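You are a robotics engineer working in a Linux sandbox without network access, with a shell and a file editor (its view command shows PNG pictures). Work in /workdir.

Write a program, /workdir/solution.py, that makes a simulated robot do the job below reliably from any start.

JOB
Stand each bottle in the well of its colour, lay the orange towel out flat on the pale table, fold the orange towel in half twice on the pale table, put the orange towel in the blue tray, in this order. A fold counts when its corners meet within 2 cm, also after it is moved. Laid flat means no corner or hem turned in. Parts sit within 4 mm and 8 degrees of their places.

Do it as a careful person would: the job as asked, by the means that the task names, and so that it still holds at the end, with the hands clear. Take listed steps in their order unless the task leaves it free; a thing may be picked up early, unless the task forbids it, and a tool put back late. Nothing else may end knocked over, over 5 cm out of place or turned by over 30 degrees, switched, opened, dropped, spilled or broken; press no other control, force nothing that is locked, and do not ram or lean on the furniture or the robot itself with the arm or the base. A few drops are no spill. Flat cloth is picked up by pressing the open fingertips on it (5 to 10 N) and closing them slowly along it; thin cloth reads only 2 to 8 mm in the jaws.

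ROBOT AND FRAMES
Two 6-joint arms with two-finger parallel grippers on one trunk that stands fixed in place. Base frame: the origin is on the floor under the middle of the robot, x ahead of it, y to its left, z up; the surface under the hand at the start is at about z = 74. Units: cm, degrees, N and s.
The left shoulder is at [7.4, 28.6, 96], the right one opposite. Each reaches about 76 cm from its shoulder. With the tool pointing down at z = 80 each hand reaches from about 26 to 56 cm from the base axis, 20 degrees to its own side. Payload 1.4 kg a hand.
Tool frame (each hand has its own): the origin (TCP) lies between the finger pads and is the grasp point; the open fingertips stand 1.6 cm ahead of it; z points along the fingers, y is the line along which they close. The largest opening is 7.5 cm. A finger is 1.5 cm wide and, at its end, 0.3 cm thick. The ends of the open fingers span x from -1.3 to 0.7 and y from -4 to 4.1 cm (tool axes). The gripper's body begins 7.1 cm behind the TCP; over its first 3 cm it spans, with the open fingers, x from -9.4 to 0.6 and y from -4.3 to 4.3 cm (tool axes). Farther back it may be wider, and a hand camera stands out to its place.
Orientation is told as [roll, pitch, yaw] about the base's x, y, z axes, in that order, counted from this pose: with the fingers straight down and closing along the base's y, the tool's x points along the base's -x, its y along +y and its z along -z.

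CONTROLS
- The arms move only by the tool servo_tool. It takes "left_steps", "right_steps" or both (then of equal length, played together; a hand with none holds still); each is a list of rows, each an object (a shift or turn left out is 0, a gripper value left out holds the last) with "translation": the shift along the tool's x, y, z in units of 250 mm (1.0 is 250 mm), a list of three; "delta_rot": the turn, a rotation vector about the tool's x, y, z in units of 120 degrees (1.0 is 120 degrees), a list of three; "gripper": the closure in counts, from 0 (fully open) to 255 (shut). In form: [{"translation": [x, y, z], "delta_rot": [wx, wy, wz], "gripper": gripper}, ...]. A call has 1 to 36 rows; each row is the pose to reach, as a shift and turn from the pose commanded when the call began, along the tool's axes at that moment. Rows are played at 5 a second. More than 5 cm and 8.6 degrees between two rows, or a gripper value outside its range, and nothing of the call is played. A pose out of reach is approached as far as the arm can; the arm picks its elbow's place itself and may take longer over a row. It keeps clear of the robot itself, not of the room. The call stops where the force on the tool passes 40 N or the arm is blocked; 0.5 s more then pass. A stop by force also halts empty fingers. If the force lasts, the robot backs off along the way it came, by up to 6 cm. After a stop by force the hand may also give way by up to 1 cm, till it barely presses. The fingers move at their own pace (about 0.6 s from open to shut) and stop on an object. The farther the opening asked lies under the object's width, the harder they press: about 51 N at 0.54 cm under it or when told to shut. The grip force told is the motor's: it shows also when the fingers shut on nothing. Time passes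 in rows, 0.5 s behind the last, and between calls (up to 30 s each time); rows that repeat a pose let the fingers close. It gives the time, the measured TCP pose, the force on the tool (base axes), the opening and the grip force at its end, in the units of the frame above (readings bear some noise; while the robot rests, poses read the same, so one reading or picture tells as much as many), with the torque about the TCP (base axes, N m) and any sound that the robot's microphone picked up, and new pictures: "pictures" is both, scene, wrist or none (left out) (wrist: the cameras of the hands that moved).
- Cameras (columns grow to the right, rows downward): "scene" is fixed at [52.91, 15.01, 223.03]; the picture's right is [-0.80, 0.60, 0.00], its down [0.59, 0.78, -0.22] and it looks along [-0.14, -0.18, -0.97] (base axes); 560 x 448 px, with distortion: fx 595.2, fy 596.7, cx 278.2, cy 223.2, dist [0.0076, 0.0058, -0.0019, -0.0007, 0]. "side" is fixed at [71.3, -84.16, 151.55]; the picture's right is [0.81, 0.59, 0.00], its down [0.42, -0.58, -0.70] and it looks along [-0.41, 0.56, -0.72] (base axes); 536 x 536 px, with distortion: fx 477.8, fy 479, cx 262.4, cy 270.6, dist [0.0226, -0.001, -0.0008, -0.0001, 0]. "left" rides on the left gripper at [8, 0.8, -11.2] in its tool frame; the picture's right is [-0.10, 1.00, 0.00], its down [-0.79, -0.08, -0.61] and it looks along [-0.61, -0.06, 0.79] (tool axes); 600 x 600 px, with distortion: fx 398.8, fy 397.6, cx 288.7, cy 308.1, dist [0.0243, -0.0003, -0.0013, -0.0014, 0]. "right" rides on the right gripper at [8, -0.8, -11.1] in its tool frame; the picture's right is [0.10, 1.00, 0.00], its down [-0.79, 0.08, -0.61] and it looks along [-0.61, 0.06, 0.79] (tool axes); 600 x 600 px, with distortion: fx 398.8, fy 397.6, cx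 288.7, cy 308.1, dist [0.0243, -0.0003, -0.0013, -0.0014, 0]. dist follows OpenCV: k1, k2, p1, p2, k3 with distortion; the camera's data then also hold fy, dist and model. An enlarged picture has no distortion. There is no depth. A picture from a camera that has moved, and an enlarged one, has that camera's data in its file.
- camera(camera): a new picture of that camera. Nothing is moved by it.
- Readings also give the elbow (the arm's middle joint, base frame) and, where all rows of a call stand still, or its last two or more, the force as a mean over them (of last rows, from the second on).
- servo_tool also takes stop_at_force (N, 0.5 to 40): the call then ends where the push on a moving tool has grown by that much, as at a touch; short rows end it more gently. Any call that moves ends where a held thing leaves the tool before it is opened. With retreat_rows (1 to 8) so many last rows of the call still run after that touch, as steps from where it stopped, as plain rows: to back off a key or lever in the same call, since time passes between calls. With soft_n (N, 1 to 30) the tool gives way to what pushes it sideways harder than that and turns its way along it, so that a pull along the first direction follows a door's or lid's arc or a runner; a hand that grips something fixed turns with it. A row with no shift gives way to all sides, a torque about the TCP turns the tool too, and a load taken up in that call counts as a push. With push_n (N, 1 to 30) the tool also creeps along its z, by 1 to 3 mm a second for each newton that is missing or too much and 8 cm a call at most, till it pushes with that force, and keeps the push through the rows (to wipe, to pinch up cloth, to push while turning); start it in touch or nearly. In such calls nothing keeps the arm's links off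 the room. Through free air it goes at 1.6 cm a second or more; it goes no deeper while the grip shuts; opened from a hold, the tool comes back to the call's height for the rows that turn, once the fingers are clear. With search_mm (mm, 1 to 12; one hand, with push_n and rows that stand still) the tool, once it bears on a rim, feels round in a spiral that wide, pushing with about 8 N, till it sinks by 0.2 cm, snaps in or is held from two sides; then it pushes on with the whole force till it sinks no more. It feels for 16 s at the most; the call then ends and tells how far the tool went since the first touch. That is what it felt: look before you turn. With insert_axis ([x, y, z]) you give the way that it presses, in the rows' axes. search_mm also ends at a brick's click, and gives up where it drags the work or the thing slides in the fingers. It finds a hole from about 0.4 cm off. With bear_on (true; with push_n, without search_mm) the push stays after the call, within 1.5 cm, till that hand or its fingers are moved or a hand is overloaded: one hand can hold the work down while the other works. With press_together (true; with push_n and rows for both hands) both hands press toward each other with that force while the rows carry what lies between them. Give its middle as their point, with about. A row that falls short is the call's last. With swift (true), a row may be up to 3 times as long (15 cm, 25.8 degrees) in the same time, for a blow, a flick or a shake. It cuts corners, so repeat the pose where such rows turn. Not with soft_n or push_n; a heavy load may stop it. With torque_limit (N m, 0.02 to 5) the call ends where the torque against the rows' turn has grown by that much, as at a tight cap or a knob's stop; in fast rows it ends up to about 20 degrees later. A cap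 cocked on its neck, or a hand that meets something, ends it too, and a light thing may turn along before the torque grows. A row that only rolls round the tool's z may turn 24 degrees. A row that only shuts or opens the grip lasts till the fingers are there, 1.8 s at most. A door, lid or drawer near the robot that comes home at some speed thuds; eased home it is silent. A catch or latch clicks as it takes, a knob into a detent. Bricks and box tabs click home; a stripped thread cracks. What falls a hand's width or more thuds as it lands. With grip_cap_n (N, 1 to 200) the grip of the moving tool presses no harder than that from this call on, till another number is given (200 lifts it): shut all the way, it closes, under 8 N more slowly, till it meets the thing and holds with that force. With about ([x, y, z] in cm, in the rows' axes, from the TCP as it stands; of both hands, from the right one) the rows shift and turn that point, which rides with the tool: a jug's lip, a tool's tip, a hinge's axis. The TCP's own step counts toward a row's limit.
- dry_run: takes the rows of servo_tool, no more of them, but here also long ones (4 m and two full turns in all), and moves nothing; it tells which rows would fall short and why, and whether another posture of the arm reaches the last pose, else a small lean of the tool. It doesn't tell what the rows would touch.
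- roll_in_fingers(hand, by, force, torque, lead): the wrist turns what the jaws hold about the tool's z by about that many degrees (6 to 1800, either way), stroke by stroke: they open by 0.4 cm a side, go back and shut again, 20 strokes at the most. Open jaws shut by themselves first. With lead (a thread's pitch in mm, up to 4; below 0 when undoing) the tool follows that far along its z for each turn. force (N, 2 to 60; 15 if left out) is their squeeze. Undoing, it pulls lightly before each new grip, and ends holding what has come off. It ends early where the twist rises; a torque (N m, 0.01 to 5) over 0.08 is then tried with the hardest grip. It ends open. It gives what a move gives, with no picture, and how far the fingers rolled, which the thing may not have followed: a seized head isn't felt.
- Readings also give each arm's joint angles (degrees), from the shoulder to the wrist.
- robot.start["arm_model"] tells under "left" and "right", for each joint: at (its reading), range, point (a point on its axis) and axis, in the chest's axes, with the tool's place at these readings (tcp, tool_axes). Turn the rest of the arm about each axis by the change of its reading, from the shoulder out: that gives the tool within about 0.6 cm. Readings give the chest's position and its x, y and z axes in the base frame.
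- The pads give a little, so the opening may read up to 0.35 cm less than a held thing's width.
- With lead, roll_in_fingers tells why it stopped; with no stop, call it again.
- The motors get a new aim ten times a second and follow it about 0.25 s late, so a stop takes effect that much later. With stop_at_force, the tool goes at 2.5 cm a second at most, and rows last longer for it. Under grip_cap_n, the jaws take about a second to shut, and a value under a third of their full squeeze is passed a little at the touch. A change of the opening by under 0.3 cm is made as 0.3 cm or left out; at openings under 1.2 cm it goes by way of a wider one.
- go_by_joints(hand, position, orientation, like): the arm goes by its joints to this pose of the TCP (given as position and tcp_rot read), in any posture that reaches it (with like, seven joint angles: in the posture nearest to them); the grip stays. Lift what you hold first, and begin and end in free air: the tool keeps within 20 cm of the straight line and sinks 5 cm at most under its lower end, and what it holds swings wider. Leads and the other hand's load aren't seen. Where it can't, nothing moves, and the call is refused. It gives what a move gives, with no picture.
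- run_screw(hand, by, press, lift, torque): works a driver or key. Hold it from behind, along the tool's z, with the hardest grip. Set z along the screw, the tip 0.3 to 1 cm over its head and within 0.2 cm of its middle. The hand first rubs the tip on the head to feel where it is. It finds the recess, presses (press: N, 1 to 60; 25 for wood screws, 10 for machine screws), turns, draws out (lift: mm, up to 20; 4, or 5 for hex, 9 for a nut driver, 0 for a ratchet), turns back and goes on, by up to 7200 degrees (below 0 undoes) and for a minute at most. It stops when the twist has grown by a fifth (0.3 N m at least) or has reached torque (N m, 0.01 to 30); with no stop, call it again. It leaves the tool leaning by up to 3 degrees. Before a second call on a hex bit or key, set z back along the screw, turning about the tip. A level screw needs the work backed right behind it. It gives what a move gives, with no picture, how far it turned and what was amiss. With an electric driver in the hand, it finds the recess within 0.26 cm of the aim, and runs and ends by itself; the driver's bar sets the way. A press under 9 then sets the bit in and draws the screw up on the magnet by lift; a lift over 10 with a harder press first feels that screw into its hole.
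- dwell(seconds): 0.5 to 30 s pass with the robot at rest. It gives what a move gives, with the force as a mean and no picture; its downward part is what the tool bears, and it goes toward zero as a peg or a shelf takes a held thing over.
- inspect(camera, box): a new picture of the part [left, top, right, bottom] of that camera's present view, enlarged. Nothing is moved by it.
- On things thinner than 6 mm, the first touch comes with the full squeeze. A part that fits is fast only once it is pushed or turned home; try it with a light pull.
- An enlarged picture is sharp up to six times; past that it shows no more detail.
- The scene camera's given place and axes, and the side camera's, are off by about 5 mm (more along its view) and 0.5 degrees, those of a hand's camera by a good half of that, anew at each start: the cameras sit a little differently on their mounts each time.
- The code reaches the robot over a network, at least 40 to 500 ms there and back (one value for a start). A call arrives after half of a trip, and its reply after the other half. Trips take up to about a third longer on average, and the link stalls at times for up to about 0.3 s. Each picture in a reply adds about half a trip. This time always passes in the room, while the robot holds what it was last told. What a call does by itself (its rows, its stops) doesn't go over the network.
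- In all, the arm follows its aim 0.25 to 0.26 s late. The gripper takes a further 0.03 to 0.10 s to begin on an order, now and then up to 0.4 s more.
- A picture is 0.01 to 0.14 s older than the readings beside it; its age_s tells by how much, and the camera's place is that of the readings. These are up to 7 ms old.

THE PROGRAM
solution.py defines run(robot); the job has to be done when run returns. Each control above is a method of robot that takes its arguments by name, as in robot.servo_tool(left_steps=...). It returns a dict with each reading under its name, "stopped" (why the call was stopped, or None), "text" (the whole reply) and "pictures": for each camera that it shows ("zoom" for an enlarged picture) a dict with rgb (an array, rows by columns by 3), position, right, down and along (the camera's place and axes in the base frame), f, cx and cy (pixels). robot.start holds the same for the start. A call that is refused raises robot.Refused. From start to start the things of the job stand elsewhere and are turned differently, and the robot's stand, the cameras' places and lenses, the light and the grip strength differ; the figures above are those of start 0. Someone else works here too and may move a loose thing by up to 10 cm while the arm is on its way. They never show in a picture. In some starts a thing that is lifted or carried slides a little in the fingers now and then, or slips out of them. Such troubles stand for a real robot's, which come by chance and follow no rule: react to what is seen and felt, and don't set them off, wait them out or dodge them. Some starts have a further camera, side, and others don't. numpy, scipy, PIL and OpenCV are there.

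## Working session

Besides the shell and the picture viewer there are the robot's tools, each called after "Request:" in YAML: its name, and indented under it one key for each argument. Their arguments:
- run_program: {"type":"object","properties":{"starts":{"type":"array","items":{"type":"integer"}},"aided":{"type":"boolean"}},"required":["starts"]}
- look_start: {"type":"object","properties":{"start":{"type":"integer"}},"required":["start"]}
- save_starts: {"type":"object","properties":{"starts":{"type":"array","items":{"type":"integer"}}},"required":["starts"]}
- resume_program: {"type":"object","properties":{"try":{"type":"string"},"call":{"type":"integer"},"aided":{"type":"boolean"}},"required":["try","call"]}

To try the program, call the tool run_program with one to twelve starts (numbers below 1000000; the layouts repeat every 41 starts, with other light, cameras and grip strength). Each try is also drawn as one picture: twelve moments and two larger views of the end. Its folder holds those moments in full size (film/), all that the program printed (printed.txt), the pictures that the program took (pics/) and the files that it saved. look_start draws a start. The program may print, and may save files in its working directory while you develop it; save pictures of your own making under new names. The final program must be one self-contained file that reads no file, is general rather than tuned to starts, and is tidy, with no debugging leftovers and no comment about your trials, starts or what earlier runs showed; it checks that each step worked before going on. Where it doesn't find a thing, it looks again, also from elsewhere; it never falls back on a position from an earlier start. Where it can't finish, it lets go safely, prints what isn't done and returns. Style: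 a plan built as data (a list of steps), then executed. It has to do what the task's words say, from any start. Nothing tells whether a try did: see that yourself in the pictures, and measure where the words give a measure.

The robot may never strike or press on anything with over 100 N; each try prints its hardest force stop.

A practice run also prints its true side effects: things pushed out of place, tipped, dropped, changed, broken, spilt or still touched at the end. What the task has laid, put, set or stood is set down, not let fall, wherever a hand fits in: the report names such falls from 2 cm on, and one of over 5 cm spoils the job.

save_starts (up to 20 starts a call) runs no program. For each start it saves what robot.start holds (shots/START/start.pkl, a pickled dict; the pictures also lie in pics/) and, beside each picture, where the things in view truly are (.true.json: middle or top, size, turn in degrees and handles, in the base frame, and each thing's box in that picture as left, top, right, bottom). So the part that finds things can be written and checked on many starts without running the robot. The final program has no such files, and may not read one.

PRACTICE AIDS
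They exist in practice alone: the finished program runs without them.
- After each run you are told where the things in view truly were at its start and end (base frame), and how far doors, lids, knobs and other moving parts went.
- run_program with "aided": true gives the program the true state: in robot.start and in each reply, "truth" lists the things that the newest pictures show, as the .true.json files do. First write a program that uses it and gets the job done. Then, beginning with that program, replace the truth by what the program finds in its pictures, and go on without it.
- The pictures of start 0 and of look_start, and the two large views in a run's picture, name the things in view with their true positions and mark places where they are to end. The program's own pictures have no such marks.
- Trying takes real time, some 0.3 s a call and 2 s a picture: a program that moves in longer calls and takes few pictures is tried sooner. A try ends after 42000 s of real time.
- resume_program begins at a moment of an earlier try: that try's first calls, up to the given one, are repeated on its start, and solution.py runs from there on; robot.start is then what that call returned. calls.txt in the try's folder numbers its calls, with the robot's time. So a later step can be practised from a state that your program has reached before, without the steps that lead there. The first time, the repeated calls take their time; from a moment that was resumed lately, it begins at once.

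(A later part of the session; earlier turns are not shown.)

Request:
run_program:
  starts: [1,10,2,13,3,9,11,6,4,12,5,7]
  aided: true

```text
start 1: the program ran to its end; ended at 869 s after 436 calls; force stops 0; side effects: none; picture: runs/072_start1/film.png
truly, at the start (base frame, cm): white bottle holder middle [42.2, 18.8, 76.3], turned 99.0 degrees; green treatment bottle middle [22.5, 14.3, 75.4], turned -95.0 degrees; blue treatment bottle middle [33.1, 31.7, 78.9], turned -95.0 degrees; yellow treatment bottle middle [32.4, 14.5, 78.9], turned 77.0 degrees; purple treatment bottle middle [23.4, 23.0, 75.4], turned -79.0 degrees; red treatment bottle middle [32.7, 26.5, 78.9], turned -95.0 degrees; orange towel middle [45.4, -12.2, 76.6], its own corners [[54.3, -11.2, 74.3], [49.4, -0.2, 74.3], [42.5, 0.2, 75.2], [36.4, -21.6, 74.3]], 23% lying open; pale table top [55.0, -29.2, 74.0], turned 90.0 degrees; towel tray top [41.8, -51.8, 74.4], turned -81.0 degrees; small project board middle [37.7, 20.8, 74.4], turned -95.0 degrees
truly, at the end (base frame, cm): white bottle holder middle [42.3, 18.8, 76.3], turned 99.0 degrees; green treatment bottle middle [43.8, 9.5, 79.4], turned -142.0 degrees; blue treatment bottle middle [43.1, 14.1, 79.4], turned -85.0 degrees; yellow treatment bottle middle [42.4, 18.8, 79.4], turned 100.0 degrees; purple treatment bottle middle [41.4, 23.7, 79.4], turned 11.0 degrees; red treatment bottle middle [40.9, 28.3, 79.4], turned -88.0 degrees; orange towel middle [50.7, -16.0, 74.8], its own corners [[33.7, -31.5, 74.3], [33.2, -2.4, 74.3], [58.7, -0.6, 76.2], [57.9, -29.5, 75.7]], 65% lying open; pale table top [55.0, -29.2, 74.0], turned 90.0 degrees; towel tray top [41.8, -51.8, 74.4], turned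 -81.0 degrees; small project board middle [37.7, 20.8, 74.4], turned -95.0 degrees; blue tray middle [41.8, -51.8, 75.7], turned -81.0 degrees
lay the towel out flat: the towel's corners are out of reach
capped

start 10: the program ran to its end; ended at 859 s after 431 calls; force stops 1, the hardest at 44 N; side effects: none; picture: runs/072_start10/film.png
truly, at the start (base frame, cm): white bottle holder middle [45.3, 24.2, 76.3], turned -90.0 degrees; green treatment bottle middle [37.9, 16.4, 78.9], turned -61.0 degrees; blue treatment bottle middle [33.8, 26.9, 78.9], turned -10.0 degrees; yellow treatment bottle middle [26.3, 10.6, 75.5], turned 97.0 degrees; purple treatment bottle middle [26.3, 31.7, 75.4], turned -89.0 degrees; red treatment bottle middle [39.5, 25.5, 78.9], turned -164.0 degrees; orange towel middle [37.0, -18.4, 76.3], its own corners [[46.6, -17.7, 74.3], [39.5, -7.4, 74.3], [29.9, -6.1, 77.4], [27.7, -29.0, 74.5]], 30% lying open; pale table top [55.0, -29.2, 74.0], turned 90.0 degrees; towel tray top [43.9, -53.8, 74.4], turned -79.0 degrees; small project board middle [40.3, 24.2, 74.4], turned -90.0 degrees; blue tray middle [43.9, -53.8, 75.7], turned -79.0 degrees
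truly, at the end (base frame, cm): white bottle holder middle [45.3, 24.2, 76.3], turned -90.0 degrees; green treatment bottle middle [45.4, 33.7, 79.4], turned 30.0 degrees; blue treatment bottle middle [45.4, 29.1, 79.4], turned 5.0 degrees; yellow treatment bottle middle [45.4, 24.0, 79.4], turned 60.0 degrees; purple treatment bottle middle [45.2, 19.5, 79.4], turned 92.0 degrees; red treatment bottle middle [45.2, 14.6, 79.4], turned -148.0 degrees; orange towel middle [44.7, -52.6, 75.6], its own corners [[55.8, -44.0, 75.5], [54.3, -43.3, 75.2], [54.5, -47.0, 74.7], [53.5, -45.6, 77.3]], 28% lying open; pale table top [55.0, -29.2, 74.0], turned 90.0 degrees; towel tray top [43.9, -53.8, 74.4], turned -79.0 degrees; blue tray middle [43.9, -53.8, 75.7], turned -79.0 degrees; small project board middle [40.3, 24.2, 74.4], turned -90.0 degrees
lay the towel out flat: the hanging towel's end cannot be made out
The job is done.

start 2: the program ran to its end; ended at 875 s after 500 calls; force stops 0; side effects: none; picture: runs/072_start2/film.png
truly, at the start (base frame, cm): white bottle holder middle [46.1, 17.3, 76.3], turned -96.0 degrees; green treatment bottle middle [37.7, 18.7, 78.9], turned -87.0 degrees; blue treatment bottle middle [24.8, 32.8, 75.4], turned -86.0 degrees; yellow treatment bottle middle [38.3, 9.1, 78.9], turned 84.0 degrees; purple treatment bottle middle [25.3, 23.3, 75.4], turned -92.0 degrees; red treatment bottle middle [44.6, 33.3, 78.9], turned -111.0 degrees; orange towel middle [39.8, -19.7, 76.1], its own corners [[49.2, -21.7, 74.3], [44.4, -11.1, 74.3], [38.6, -7.0, 76.5], [25.6, -27.2, 74.5]], 30% lying open; pale table top [55.0, -29.2, 74.0], turned 90.0 degrees; towel tray top [39.4, -49.1, 74.4],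 turned -108.0 degrees; small project board middle [39.7, 21.2, 74.4], turned -86.0 degrees; blue tray middle [39.4, -49.1, 75.7], turned -108.0 degrees
truly, at the end (base frame, cm): white bottle holder middle [46.2, 17.2, 76.3], turned -95.0 degrees; green treatment bottle middle [47.0, 26.6, 79.4], turned -65.0 degrees; blue treatment bottle middle [46.7, 21.7, 79.4], turned 129.0 degrees; yellow treatment bottle middle [46.0, 17.1, 79.4], turned 109.0 degrees; purple treatment bottle middle [45.9, 12.5, 79.4], turned 25.0 degrees; red treatment bottle middle [45.1, 7.7, 79.4], turned 71.0 degrees; orange towel middle [47.3, -13.7, 74.3], its own corners [[23.4, -25.9, 74.3], [27.3, 2.9, 74.3], [69.9, -0.3, 74.4], [68.1, -29.9, 74.3]], 98% lying open; pale table top [55.0, -29.2, 74.0], turned 90.0 degrees; towel tray top [39.4, -49.1, 74.4], turned -108.0 degrees; blue tray middle [39.4, -49.1, 75.7], turned -108.0 degrees; small project board middle [39.8, 21.2, 74.4], turned -86.0 degrees
stand each bottle in its well: the red bottle does not go into its well
stand each bottle in its well: out of reach
stand each bottle in its well: out of reach
stand each bottle in its well: the bottle holder is not where it was
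lay the towel out flat: the hanging towel's end cannot be made out
lay the towel out flat: the towel's corners are out of reach
lay the towel out flat: the towel's corners are out of reach
lay the towel out flat: the towel's corners are out of reach
lay the towel out flat: the towel's corners are out of reach
capped

start 13: the program ran to its end; ended at 885 s after 471 calls; force stops 0; side effects: none; picture: runs/072_start13/film.png
truly, at the start (base frame, cm): white bottle holder middle [43.4, 20.4, 76.3], turned -91.0 degrees; green treatment bottle middle [34.6, 20.2, 78.9], turned -92.0 degrees; blue treatment bottle middle [24.7, 17.2, 75.4], turned 82.0 degrees; yellow treatment bottle middle [37.7, 25.5, 78.9], turned -84.0 degrees; purple treatment bottle middle [23.6, 27.2, 75.4], turned 89.0 degrees; red treatment bottle middle [29.8, 32.6, 78.9], turned 13.0 degrees; orange towel middle [43.4, -13.8, 76.3], its own corners [[53.1, -15.5, 74.3], [47.8, -4.5, 74.3], [40.6, -0.3, 75.6], [30.6, -23.1, 74.5]], 30% lying open; pale table top [55.0, -29.2, 74.0], turned 90.0 degrees; towel tray top [39.0, -45.3, 74.4], turned -96.0 degrees; small project board middle [38.4, 20.5, 74.4], turned -91.0 degrees; blue tray middle [39.0, -45.3, 75.7], turned -96.0 degrees
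truly, at the end (base frame, cm): white bottle holder middle [43.4, 20.4, 76.3], turned -91.0 degrees; green treatment bottle middle [43.7, 29.9, 79.4], turned -63.0 degrees; blue treatment bottle middle [43.3, 25.2, 79.4], turned 14.0 degrees; yellow treatment bottle middle [43.3, 20.3, 79.4], turned -85.0 degrees; purple treatment bottle middle [43.2, 15.5, 79.4], turned 11.0 degrees; red treatment bottle middle [43.2, 10.7, 79.4], turned -31.0 degrees; orange towel middle [40.9, -45.5, 75.6], its own corners [[52.3, -44.4, 77.1], [53.3, -43.4, 75.2], [53.0, -42.0, 75.3], [53.4, -41.8, 76.2]], 27% lying open; pale table top [55.0, -29.2, 74.0], turned 90.0 degrees; towel tray top [39.0, -45.3, 74.4], turned -96.0 degrees; small project board middle [38.4, 20.5, 74.4], turned -91.0 degrees; blue tray middle [39.0, -45.3, 75.7], turned -96.0 degrees
stand each bottle in its well: stopped in row 3 (left hand): the held thing left the tool; the commanded pose is now the measured one
lay the towel out flat: the towel's corners are out of reach
The job is done.

start 3: the program ran to its end; ended at 1034 s after 513 calls; force stops 0; side effects: none; picture: runs/072_start3/film.png
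truly, at the start (base frame, cm): white bottle holder middle [40.6, 24.0, 76.3], turned -78.0 degrees; green treatment bottle middle [36.4, 7.2, 78.9], turned 128.0 degrees; blue treatment bottle middle [28.3, 33.6, 75.4], turned -8.0 degrees; yellow treatment bottle middle [28.9, 14.8, 78.9], turned 100.0 degrees; purple treatment bottle middle [42.7, 7.7, 78.9], turned 132.0 degrees; red treatment bottle middle [30.5, 21.4, 78.9], turned -98.0 degrees; orange towel middle [38.9, -24.3, 76.2], its own corners [[48.3, -25.7, 74.3], [42.6, -15.4, 74.3], [36.8, -11.0, 74.3], [25.9, -32.5, 74.5]], 29% lying open; pale table top [55.0, -34.3, 74.0], turned 90.0 degrees; towel tray top [47.6, -54.4, 74.4], turned -116.0 degrees; small project board middle [35.2, 15.5, 74.4], turned -98.0 degrees; blue tray middle [47.6, -54.4, 75.7], turned -116.0 degrees
truly, at the end (base frame, cm): white bottle holder middle [40.6, 24.0, 76.3], turned -78.0 degrees; green treatment bottle middle [38.8, 33.6, 79.4], turned 172.0 degrees; blue treatment bottle middle [39.8, 28.8, 79.4], turned 147.0 degrees; yellow treatment bottle middle [40.5, 24.0, 79.4], turned 129.0 degrees; purple treatment bottle middle [41.7, 19.3, 79.4], turned -109.0 degrees; red treatment bottle middle [42.5, 14.7, 79.4], turned -100.0 degrees; orange towel middle [49.1, -54.6, 75.7], its own corners [[61.3, -53.0, 76.0], [62.0, -50.5, 75.8], [61.6, -53.2, 74.9], [60.4, -54.7, 77.6]], 28% lying open; pale table top [55.0, -34.3, 74.0], turned 90.0 degrees; towel tray top [47.6, -54.4, 74.4], turned -116.0 degrees; small project board middle [35.2, 15.5, 74.4], turned -98.0 degrees
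stand each bottle in its well: stopped in row 4 (left hand): the held thing left the tool; the commanded pose is now the measured one
stand each bottle in its well: the blue bottle is not where it was
stand each bottle in its well: the blue bottle is not where it was
stand each bottle in its well: the blue bottle is not where it was
stand each bottle in its well: the blue bottle is not where it was
stand each bottle in its well: the blue bottle is not where it was
stand each bottle in its well: the blue bottle is not where it was
stand each bottle in its well: the blue bottle is not where it was
stand each bottle in its well: the blue bottle is not where it was
stand each bottle in its well: the blue bottle is not where it was
stand each bottle in its well: the blue bottle is not where it was
stand each bottle in its well: the blue bottle is not where it was
stand each bottle in its well: the blue bottle is not where it was
stand each bottle in its well: the blue bottle is not where it was
stand each bottle in its well: the blue bottle is not where it was
stand each bottle in its well: the blue bottle is not where it was
stand each bottle in its well: the blue bottle is not where it was
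stand each bottle in its well: the blue bottle is not where it was
stand each bottle in its well: the blue bottle is not where it was
stand each bottle in its well: the blue bottle is not where it was
stand each bottle in its well: the blue bottle is not where it was
lay the towel out flat: the hanging towel's end is out of reach
The job is done.

start 9: the program ran to its end; ended at 906 s after 428 calls; force stops 0; side effects: none; picture: runs/072_start9/film.png
truly, at the start (base frame, cm): white bottle holder middle [39.9, 16.7, 76.3], turned -88.0 degrees; green treatment bottle middle [29.6, 11.1, 78.9], turned -88.0 degrees; blue treatment bottle middle [25.7, 20.1, 78.9], turned -21.0 degrees; yellow treatment bottle middle [30.8, 3.9, 78.9], turned 156.0 degrees; purple treatment bottle middle [31.0, 19.9, 78.9], turned 99.0 degrees; red treatment bottle middle [20.6, 8.6, 75.4], turned 91.0 degrees; orange towel middle [32.2, -23.2, 76.2], its own corners [[41.1, -23.7, 74.3], [34.7, -13.2, 74.3], [26.4, -10.9, 77.2], [22.1, -33.0, 74.3]], 29% lying open; pale table top [50.0, -34.3, 74.0], turned 90.0 degrees; towel tray top [37.1, -58.0, 74.4], turned -65.0 degrees; small project board middle [34.9, 16.5, 74.4], turned -88.0 degrees; blue tray middle [37.1, -58.0, 75.7], turned -65.0 degrees
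truly, at the end (base frame, cm): white bottle holder middle [39.9, 16.7, 76.3], turned -88.0 degrees; green treatment bottle middle [39.7, 26.2, 79.4], turned -55.0 degrees; blue treatment bottle middle [39.8, 21.6, 79.4], turned -3.0 degrees; yellow treatment bottle middle [40.1, 16.6, 79.4], turned -127.0 degrees; purple treatment bottle middle [40.0, 11.8, 79.4], turned 101.0 degrees; red treatment bottle middle [40.2, 6.9, 79.4], turned -44.0 degrees; orange towel middle [46.4, -18.1, 74.3], its own corners [[66.5, -34.5, 75.0], [69.3, -6.0, 75.7], [26.2, -0.9, 74.4], [22.3, -30.0, 74.3]], 99% lying open; pale table top [50.0, -34.3, 74.0], turned 90.0 degrees; towel tray top [37.1, -58.0, 74.4], turned -65.0 degrees; blue tray middle [37.1, -58.0, 75.7], turned -65.0 degrees; small project board middle [34.9, 16.5, 74.4], turned -88.0 degrees
capped

start 11: the program ran to its end; ended at 535 s after 286 calls; force stops 2, the hardest at 40 N; side effects: none; picture: runs/072_start11/film.png
truly, at the start (base frame, cm): white bottle holder middle [42.6, 19.4, 76.3], turned -87.0 degrees; green treatment bottle middle [28.9, 15.6, 78.9], turned -141.0 degrees; blue treatment bottle middle [31.6, 30.8, 78.9], turned 25.0 degrees; yellow treatment bottle middle [32.7, 8.4, 78.9], turned -87.0 degrees; purple treatment bottle middle [36.7, 17.8, 78.9], turned 15.0 degrees; red treatment bottle middle [30.2, 23.9, 78.9], turned 21.0 degrees; orange towel middle [38.7, -17.5, 76.5], its own corners [[47.2, -16.7, 74.3], [39.1, -7.1, 74.3], [38.0, -8.1, 76.3], [30.3, -28.1, 74.3]], 23% lying open; pale table top [55.0, -29.2, 74.0], turned 90.0 degrees; towel tray top [48.2, -51.1, 74.4], turned -78.0 degrees; small project board middle [37.6,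 19.1, 74.4], turned -87.0 degrees
truly, at the end (base frame, cm): white bottle holder middle [42.6, 19.4, 76.3], turned -87.0 degrees; green treatment bottle middle [42.0, 28.8, 79.4], turned -109.0 degrees; blue treatment bottle middle [42.2, 24.0, 79.4], turned 18.0 degrees; yellow treatment bottle middle [42.5, 19.2, 79.4], turned -38.0 degrees; purple treatment bottle middle [42.7, 14.4, 79.4], turned 78.0 degrees; red treatment bottle middle [43.2, 9.9, 79.4], turned -5.0 degrees; orange towel middle [50.2, -50.6, 75.6], its own corners [[60.5, -44.7, 76.3], [61.6, -47.7, 74.8], [61.1, -44.0, 74.9], [61.5, -43.5, 75.4]], 28% lying open; pale table top [55.0, -29.2, 74.0], turned 90.0 degrees; towel tray top [48.2, -51.1, 74.4], turned -78.0 degrees; small project board middle [37.6, 19.1, 74.4], turned -87.0 degrees
The job is done.

start 6: the program ran to its end; ended at 679 s after 443 calls; force stops 1, the hardest at 43 N; side effects: none; picture: runs/072_start6/film.png
truly, at the start (base frame, cm): white bottle holder middle [46.3, 24.2, 76.3], turned 96.0 degrees; green treatment bottle middle [36.6, 36.8, 78.9], turned 87.0 degrees; blue treatment bottle middle [36.1, 49.4, 75.5], turned 172.0 degrees; yellow treatment bottle middle [35.8, 21.3, 78.9], turned -87.0 degrees; purple treatment bottle middle [44.2, 42.6, 78.9], turned 178.0 degrees; red treatment bottle middle [37.2, 43.8, 78.9], turned -112.0 degrees; orange towel middle [46.3, -8.6, 76.3], its own corners [[55.5, -7.9, 74.3], [47.2, 1.2, 74.3], [38.4, 1.6, 78.1], [38.9, -21.4, 74.4]], 27% lying open; pale table top [55.0, -19.2, 74.0], turned 90.0 degrees; towel tray top [45.7, -39.9, 74.4], turned -110.0 degrees; small project board middle [40.7, 32.0, 74.4], turned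 -87.0 degrees; blue tray middle [45.7, -39.9, 75.7], turned -110.0 degrees
truly, at the end (base frame, cm): white bottle holder middle [46.3, 24.2, 76.3], turned 96.0 degrees; green treatment bottle middle [47.4, 14.8, 79.4], turned 65.0 degrees; blue treatment bottle middle [46.6, 19.5, 79.4], turned -128.0 degrees; yellow treatment bottle middle [46.2, 24.2, 79.4], turned -83.0 degrees; purple treatment bottle middle [45.9, 28.8, 79.4], turned 126.0 degrees; red treatment bottle middle [45.4, 33.9, 79.4], turned -119.0 degrees; orange towel middle [48.4, -40.4, 75.6], its own corners [[60.9, -39.8, 76.0], [61.2, -36.4, 74.7], [60.9, -40.1, 74.7], [60.1, -39.6, 77.0]], 28% lying open; pale table top [55.0, -19.2, 74.0], turned 90.0 degrees; towel tray top [46.8, -39.3, 74.4], turned -112.0 degrees; blue tray middle [46.8, -39.3, 75.7], turned -112.0 degrees; small project board middle [40.7, 32.0, 74.4], turned -87.0 degrees; folded teal t-shirt middle [37.9, -81.9, 76.9], turned -89.0 degrees; folded teal t-shirt middle [39.6, -81.4, 74.9], turned -91.0 degrees
stand each bottle in its well: no grip takes the red bottle to its well
lay the towel out flat: no tip of the towel is in reach
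lay the towel out flat: no tip of the towel is in reach
lay the towel out flat: no tip of the towel is in reach
lay the towel out flat: no tip of the towel is in reach
lay the towel out flat: no tip of the towel is in reach
lay the towel out flat: no tip of the towel is in reach
lay the towel out flat: no tip of the towel is in reach
lay the towel out flat: no tip of the towel is in reach
lay the towel out flat: no tip of the towel is in reach
lay the towel out flat: no tip of the towel is in reach
lay the towel out flat: no tip of the towel is in reach
lay the towel out flat: no tip of the towel is in reach
lay the towel out flat: no tip of the towel is in reach
lay the towel out flat: no tip of the towel is in reach
lay the towel out flat: no tip of the towel is in reach
lay the towel out flat: no tip of the towel is in reach
lay the towel out flat: no tip of the towel is in reach
lay the towel out flat: no tip of the towel is in reach
lay the towel out flat: no tip of the towel is in reach
lay the towel out flat: no tip of the towel is in reach
lay the towel out flat: no tip of the towel is in reach
lay the towel out flat: no tip of the towel is in reach
lay the towel out flat: no tip of the towel is in reach
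lay the towel out flat: no tip of the towel is in reach
lay the towel out flat: no tip of the towel is in reach
lay the towel out flat: no tip of the towel is in reach
lay the towel out flat: no tip of the towel is in reach
lay the towel out flat: no tip of the towel is in reach
Not done: put the towel in the tray

start 4: the program ran to its end; ended at 880 s after 451 calls; force stops 0; side effects: none; picture: runs/072_start4/film.png
truly, at the start (base frame, cm): white bottle holder middle [44.4, 22.1, 76.3], turned -88.0 degrees; green treatment bottle middle [30.7, 33.8, 78.9], turned -176.0 degrees; blue treatment bottle middle [37.3, 33.7, 78.9], turned 178.0 degrees; yellow treatment bottle middle [25.8, 12.1, 75.4], turned -90.0 degrees; purple treatment bottle middle [25.0, 21.0, 75.4], turned -89.0 degrees; red treatment bottle middle [38.7, 18.8, 78.9], turned 2.0 degrees; orange towel middle [48.8, -18.5, 76.2], its own corners [[57.8, -18.0, 74.3], [49.9, -8.6, 74.3], [44.1, -5.4, 75.5], [37.6, -28.9, 74.5]], 30% lying open; pale table top [55.0, -29.2, 74.0], turned 90.0 degrees; towel tray top [39.5, -53.4, 74.4], turned -112.0 degrees; small project board middle [39.4, 22.0, 74.4], turned -88.0 degrees
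truly, at the end (base frame, cm): white bottle holder middle [44.3, 22.1, 76.3], turned -88.0 degrees; green treatment bottle middle [44.1, 31.5, 79.4], turned -175.0 degrees; blue treatment bottle middle [44.3, 26.9, 79.4], turned 163.0 degrees; yellow treatment bottle middle [44.4, 22.1, 79.4], turned 106.0 degrees; purple treatment bottle middle [44.4, 17.4, 79.4], turned 153.0 degrees; red treatment bottle middle [44.5, 12.4, 79.4], turned 33.0 degrees; orange towel middle [40.4, -12.0, 74.4], its own corners [[63.3, -26.2, 74.3], [61.6, 3.7, 74.3], [23.0, 2.1, 74.3], [23.2, -27.1, 74.3]], 90% lying open; pale table top [55.0, -29.2, 74.0], turned 90.0 degrees; towel tray top [39.5, -53.4, 74.4], turned -112.0 degrees; blue tray middle [39.5, -53.4, 75.7], turned -112.0 degrees; small project board middle [39.4, 21.9, 74.4], turned -88.0 degrees
capped

start 12: the program ran to its end; ended at 888 s after 434 calls; force stops 0; side effects: towel tray was pushed out of place; picture: runs/072_start12/film.png
truly, at the start (base frame, cm): white bottle holder middle [44.7, 19.0, 76.3], turned -92.0 degrees; green treatment bottle middle [34.0, 14.2, 78.9], turned -92.0 degrees; blue treatment bottle middle [35.8, 36.8, 75.4], turned -174.0 degrees; yellow treatment bottle middle [33.8, 9.0, 78.9], turned -92.0 degrees; purple treatment bottle middle [34.2, 19.4, 78.9], turned -92.0 degrees; red treatment bottle middle [25.9, 32.1, 75.4], turned -93.0 degrees; orange towel middle [43.6, -19.0, 76.2], its own corners [[52.9, -18.7, 74.3], [46.9, -7.7, 74.3], [40.5, -5.7, 74.7], [32.1, -26.5, 74.5]], 29% lying open; pale table top [55.0, -29.2, 74.0], turned 90.0 degrees; towel tray top [37.3, -43.7, 74.4], turned -111.0 degrees; blue tray middle [37.3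, -43.7, 75.7], turned -111.0 degrees; small project board middle [39.7, 19.2, 74.4], turned -92.0 degrees
truly, at the end (base frame, cm): white bottle holder middle [44.8, 19.0, 76.3], turned -93.0 degrees; green treatment bottle middle [45.2, 28.6, 79.4], turned -63.0 degrees; blue treatment bottle middle [45.0, 23.7, 79.4], turned 163.0 degrees; yellow treatment bottle middle [44.7, 18.9, 79.4], turned 24.0 degrees; purple treatment bottle middle [44.6, 14.0, 79.4], turned -80.0 degrees; red treatment bottle middle [44.1, 9.3, 79.4], turned 162.0 degrees; orange towel middle [51.9, -13.6, 74.6], its own corners [[58.0, -29.1, 77.2], [60.6, -0.6, 76.8], [33.6, 2.9, 74.3], [31.5, -26.3, 75.1]], 73% lying open; pale table top [55.0, -29.2, 74.0], turned 90.0 degrees; towel tray top [35.3, -49.5, 74.4], turned -111.0 degrees; blue tray middle [35.3, -49.5, 75.7], turned -111.0 degrees; small project board middle [39.7, 19.2, 74.4], turned -93.0 degrees
capped

start 5: the program ran to its end; ended at 851 s after 409 calls; force stops 0; side effects: drip towel is still touched; picture: runs/072_start5/film.png
truly, at the start (base frame, cm): white bottle holder middle [46.7, 17.2, 76.3], turned 84.0 degrees; green treatment bottle middle [37.3, 15.7, 78.9], turned -4.0 degrees; blue treatment bottle middle [29.0, 34.2, 78.9], turned 99.0 degrees; yellow treatment bottle middle [23.8, 18.9, 75.4], turned 87.0 degrees; purple treatment bottle middle [32.3, 5.8, 75.4], turned 1.0 degrees; red treatment bottle middle [22.9, 27.0, 75.4], turned -88.0 degrees; orange towel middle [43.9, -14.3, 76.3], its own corners [[53.4, -16.0, 74.3], [47.9, -5.4, 74.3], [41.7, -1.5, 74.3], [32.6, -25.2, 74.4]], 29% lying open; pale table top [55.0, -29.2, 74.0], turned 90.0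 degrees; towel tray top [40.7, -42.1, 74.4], turned -84.0 degrees; small project board middle [38.2, 22.9, 74.4], turned -89.0 degrees; blue tray middle [40.7, -42.1, 75.7], turned -84.0 degrees
truly, at the end (base frame, cm): white bottle holder middle [46.7, 17.2, 76.3], turned 84.0 degrees; green treatment bottle middle [45.6, 7.6, 79.4], turned -26.0 degrees; blue treatment bottle middle [46.2, 12.4, 79.4], turned 64.0 degrees; yellow treatment bottle middle [46.8, 17.1, 79.4], turned 69.0 degrees; purple treatment bottle middle [47.1, 22.0, 79.4], turned -67.0 degrees; red treatment bottle middle [47.9, 26.8, 79.4], turned -156.0 degrees; orange towel middle [41.8, -13.7, 74.6], its own corners [[63.8, -27.6, 74.9], [62.0, 1.4, 75.6], [30.3, 0.2, 74.3], [18.6, -26.0, 74.3]], 89% lying open; pale table top [55.0, -29.2, 74.0], turned 90.0 degrees; towel tray top [41.2, -47.1, 74.4], turned -85.0 degrees; small project board middle [38.2, 22.9, 74.4], turned -89.0 degrees; blue tray middle [41.2, -47.1, 75.7], turned -85.0 degrees
lay the towel out flat: the towel's corners are out of reach
capped

start 7: the program ran to its end; ended at 920 s after 444 calls; force stops 0; side effects: none; picture: runs/072_start7/film.png
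truly, at the start (base frame, cm): white bottle holder middle [42.7, 35.1, 76.3], turned -106.0 degrees; green treatment bottle middle [45.7, 15.0, 78.9], turned -13.0 degrees; blue treatment bottle middle [23.2, 35.1, 75.4], turned -89.0 degrees; yellow treatment bottle middle [23.2, 19.1, 75.4], turned 93.0 degrees; purple treatment bottle middle [34.3, 10.3, 78.9], turned -41.0 degrees; red treatment bottle middle [32.0, 28.0, 78.9], turned -87.0 degrees; orange towel middle [42.6, -12.8, 76.1], its own corners [[52.1, -14.5, 74.3], [46.8, -3.7, 74.3], [40.5, 0.1, 76.6], [30.2, -21.7, 74.5]], 30% lying open; pale table top [55.0, -29.2, 74.0], turned 90.0 degrees; towel tray top [38.4, -48.6, 74.4], turned -89.0 degrees; small project board middle [37.8, 23.1, 74.4], turned -87.0 degrees; blue tray middle [38.4, -48.6, 75.7], turned -89.0 degrees
truly, at the end (base frame, cm): white bottle holder middle [42.8, 34.8, 76.3], turned -101.0 degrees; green treatment bottle middle [44.8, 44.4, 79.4], turned 35.0 degrees; blue treatment bottle middle [43.9, 39.5, 79.4], turned -117.0 degrees; yellow treatment bottle middle [42.8, 34.7, 79.4], turned -13.0 degrees; purple treatment bottle middle [42.0, 30.0, 79.4], turned -9.0 degrees; red treatment bottle middle [40.9, 25.6, 79.4], turned -84.0 degrees; orange towel middle [44.0, -5.3, 74.4], its own corners [[21.9, -19.7, 74.3], [21.7, 9.3, 74.3], [66.8, 8.5, 74.9], [64.2, -20.7, 75.2]], 97% lying open; pale table top [55.0, -29.2, 74.0], turned 90.0 degrees; towel tray top [38.4, -48.6, 74.4], turned -89.0 degrees; blue tray middle [38.4, -48.6, 75.7], turned -89.0 degrees; small project board middle [38.8, 22.5, 74.4], turned -83.0 degrees
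lay the towel out flat: the left hand holds no cloth
capped
```

```bash
cd /workdir && cat dev/f8.py && python3 dev/f8.py 072 | cut -c1-420
```

```text
import sys,re,os,glob,numpy as np
np.set_printoptions(precision=1,suppress=True,linewidth=220)
for d in sorted(sum((glob.glob(f'/workdir/runs/{r}_*') for r in sys.argv[1:]),[])):
    tips={};out=[]
    for l in open(d+'/log.txt'):
        m=re.search(r'mv (.) tip \[(.*?)\]',l)
        if m: tips[m[1]]=np.array(m[2].split(),float)
        if '] caught' in l and 'TRUE' in l:
            c=np.array(re.search(r'TRUE \[(.*?)\]',l)[1].split(),float).reshape(4,3)
            hi,lo=sorted(tips,key=lambda h:-tips[h][2]);D=[np.linalg.norm(c-tips[h],axis=1) for h in (hi,lo)]
            out.append('%s%.0f(%.1f%s)'%(hi,float(l.split()[3]),D[0].min(),'D' if (D[0].argmin()-D[1].argmin())%4==2 else '-'))
        elif '] span' in l: out.append('span%.1f'%float(l.split()[4]))
        elif 'LAID' in l: out.append(l.split()[3][:5].upper())
        elif 'TOWEL area' in l and out and out[-1] in('SHAKE','DRAW_'): out[-1]+=l.split()[4].split('.')[0]
        elif 'STEP fold the towel in half 1' in l: out.append('FLAT@'+l.split()[1][:-1])
        elif 'TROUBLE' in l or 'MISHAP' in l: out.append('!')
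    print(os.path.basename(d),*out)
072_start1 span25.9 SHAKE1020 DRAW_1342 FLAT@462s SHAKE985 DRAW_1337 SHAKE940 DRAW_1349 SHAKE1067 DRAW_1314 ! SHAKE850
072_start10 ! span22.8 SHAKE358 span24.6 SHAKE1030 DRAW_1331 FLAT@663s
072_start11 span24.7 SHAKE1025 DRAW_1341 FLAT@291s SHAKE878 DRAW_1346
072_start12 span20.9 SHAKE712 DRAW_1287 SHAKE994 DRAW_1333 FLAT@612s SHAKE909 DRAW_1335 SHAKE973 DRAW_1347 SHAKE963
072_start13 ! span25.8 SHAKE1076 span26.6 SHAKE961 DRAW_1338 FLAT@498s SHAKE1095 ! DRAW_1348 SHAKE1008 DRAW_1342
072_start2 ! ! ! ! ! span22.2 SHAKE1014 DRAW_1350 FLAT@575s SHAKE959 DRAW_1316 ! ! ! span23.8 SHAKE1064 ! DRAW_1344
072_start3 ! ! ! ! ! ! ! ! ! ! ! ! ! ! ! ! ! ! ! ! ! ! span28.2 SHAKE676 DRAW_1336 FLAT@852s
072_start4 span23.9 SHAKE656 span25.6 SHAKE996 DRAW_1335 FLAT@497s SHAKE959 DRAW_1343 SHAKE971 DRAW_1324 SHAKE963 DRAW_1277 SHAKE841 DRAW_1213
072_start5 span26.5 SHAKE1048 DRAW_1345 FLAT@484s SHAKE894 DRAW_1327 SHAKE866 DRAW_1342 SHAKE935 DRAW_1292 !
072_start6 ! span26.7 SHAKE1034 DRAW_1356 FLAT@354s ! ! ! ! ! ! ! ! ! ! ! ! ! ! ! ! ! ! ! ! ! ! ! ! ! ! ! !
072_start7 span25.6 SHAKE1102 DRAW_1343 FLAT@413s SHAKE917 DRAW_1333 SHAKE956 DRAW_1335 SHAKE997 DRAW_1332 SHAKE952 ! DRAW_1344
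072_start9 span24.1 SHAKE1016 DRAW_1335 FLAT@424s SHAKE927 DRAW_1334 SHAKE907 DRAW_1332 SHAKE1018 DRAW_1343 SHAKE1015 DRAW_1341
```

```bash
cd /workdir && python3 dev/f8.py 071 070 | cut -c1-300
```

```text
070_start1 r50(2.4D) span25.7 SHAKE1038 DRAW_1346 FLAT@197s
070_start10 r51(2.1D) span25.5 SHAKE1023 DRAW_1344 FLAT@191s
070_start11 r50(1.1D) span24.0 SHAKE1022 DRAW_1351 FLAT@192s ! ! ! ! ! ! ! ! ! !
070_start12 r42(5.7D) l49(2.8D) span21.9 SHAKE878 DRAW_1337 FLAT@284s
070_start13 r50(1.3D) span26.2 SHAKE1018 ! DRAW_1337 FLAT@203s
070_start2 r50(2.8D) r49(2.9D) span25.3 SHAKE1019 DRAW_1293 SHAKE1020 DRAW_1332 ! SHAKE1069 DRAW_1335 FLAT@388s ! ! ! ! ! !
070_start3 r50(2.2D) span25.5 SHAKE1006 DRAW_1331 FLAT@190s ! ! ! ! ! ! ! ! ! !
070_start4 r45(1.5D) span24.1 SHAKE664 l49(0.6D) ! l51(0.6D) span25.8 SHAKE1014 DRAW_1329 FLAT@310s
070_start5 r50(2.2D) span26.3 SHAKE1069 ! DRAW_1347 FLAT@249s ! ! ! ! ! ! ! ! !
070_start6 r48(0.7D) span26.2 SHAKE998 ! DRAW_1352 FLAT@218s ! ! ! ! ! ! ! ! ! !
070_start7 r51(3.0D) span25.8 SHAKE1063 DRAW_1342 FLAT@198s ! ! ! ! ! ! ! ! ! !
070_start9 r40(5.1D) l47(3.6D) span22.9 SHAKE1047 DRAW_1292 ! SHAKE1025 DRAW_1335 FLAT@375s ! ! ! !
071_start1 span25.5 SHAKE1034 DRAW_1343 FLAT@398s
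071_start10 span25.4 SHAKE1015 DRAW_1347 FLAT@388s
071_start11 span23.4 SHAKE964 DRAW_1344 FLAT@287s
071_start12 ! ! ! ! ! ! ! ! ! ! ! ! ! ! ! ! ! ! ! ! ! ! ! ! ! ! ! ! ! ! ! ! ! ! ! ! ! ! !
071_start13 ! span26.4 SHAKE1088 DRAW_1334 FLAT@400s
071_start2 ! ! ! ! ! ! ! ! ! ! ! ! ! ! ! ! ! ! ! ! ! ! ! !
071_start3 ! ! ! ! span26.4 SHAKE1026 span25.4 SHAKE958 ! span23.6 SHAKE988
071_start4 span26.4 SHAKE1118 DRAW_1345 FLAT@385s
071_start5 span26.4 SHAKE1100 DRAW_1330 FLAT@451s ! ! ! ! ! ! ! !
071_start6 ! span26.4 SHAKE990 ! DRAW_1347 FLAT@459s
071_start7 ! ! ! span26.2 SHAKE1077 DRAW_1285 SHAKE1048 DRAW_1346 FLAT@528s
071_start9 ! ! ! ! ! ! ! !
```

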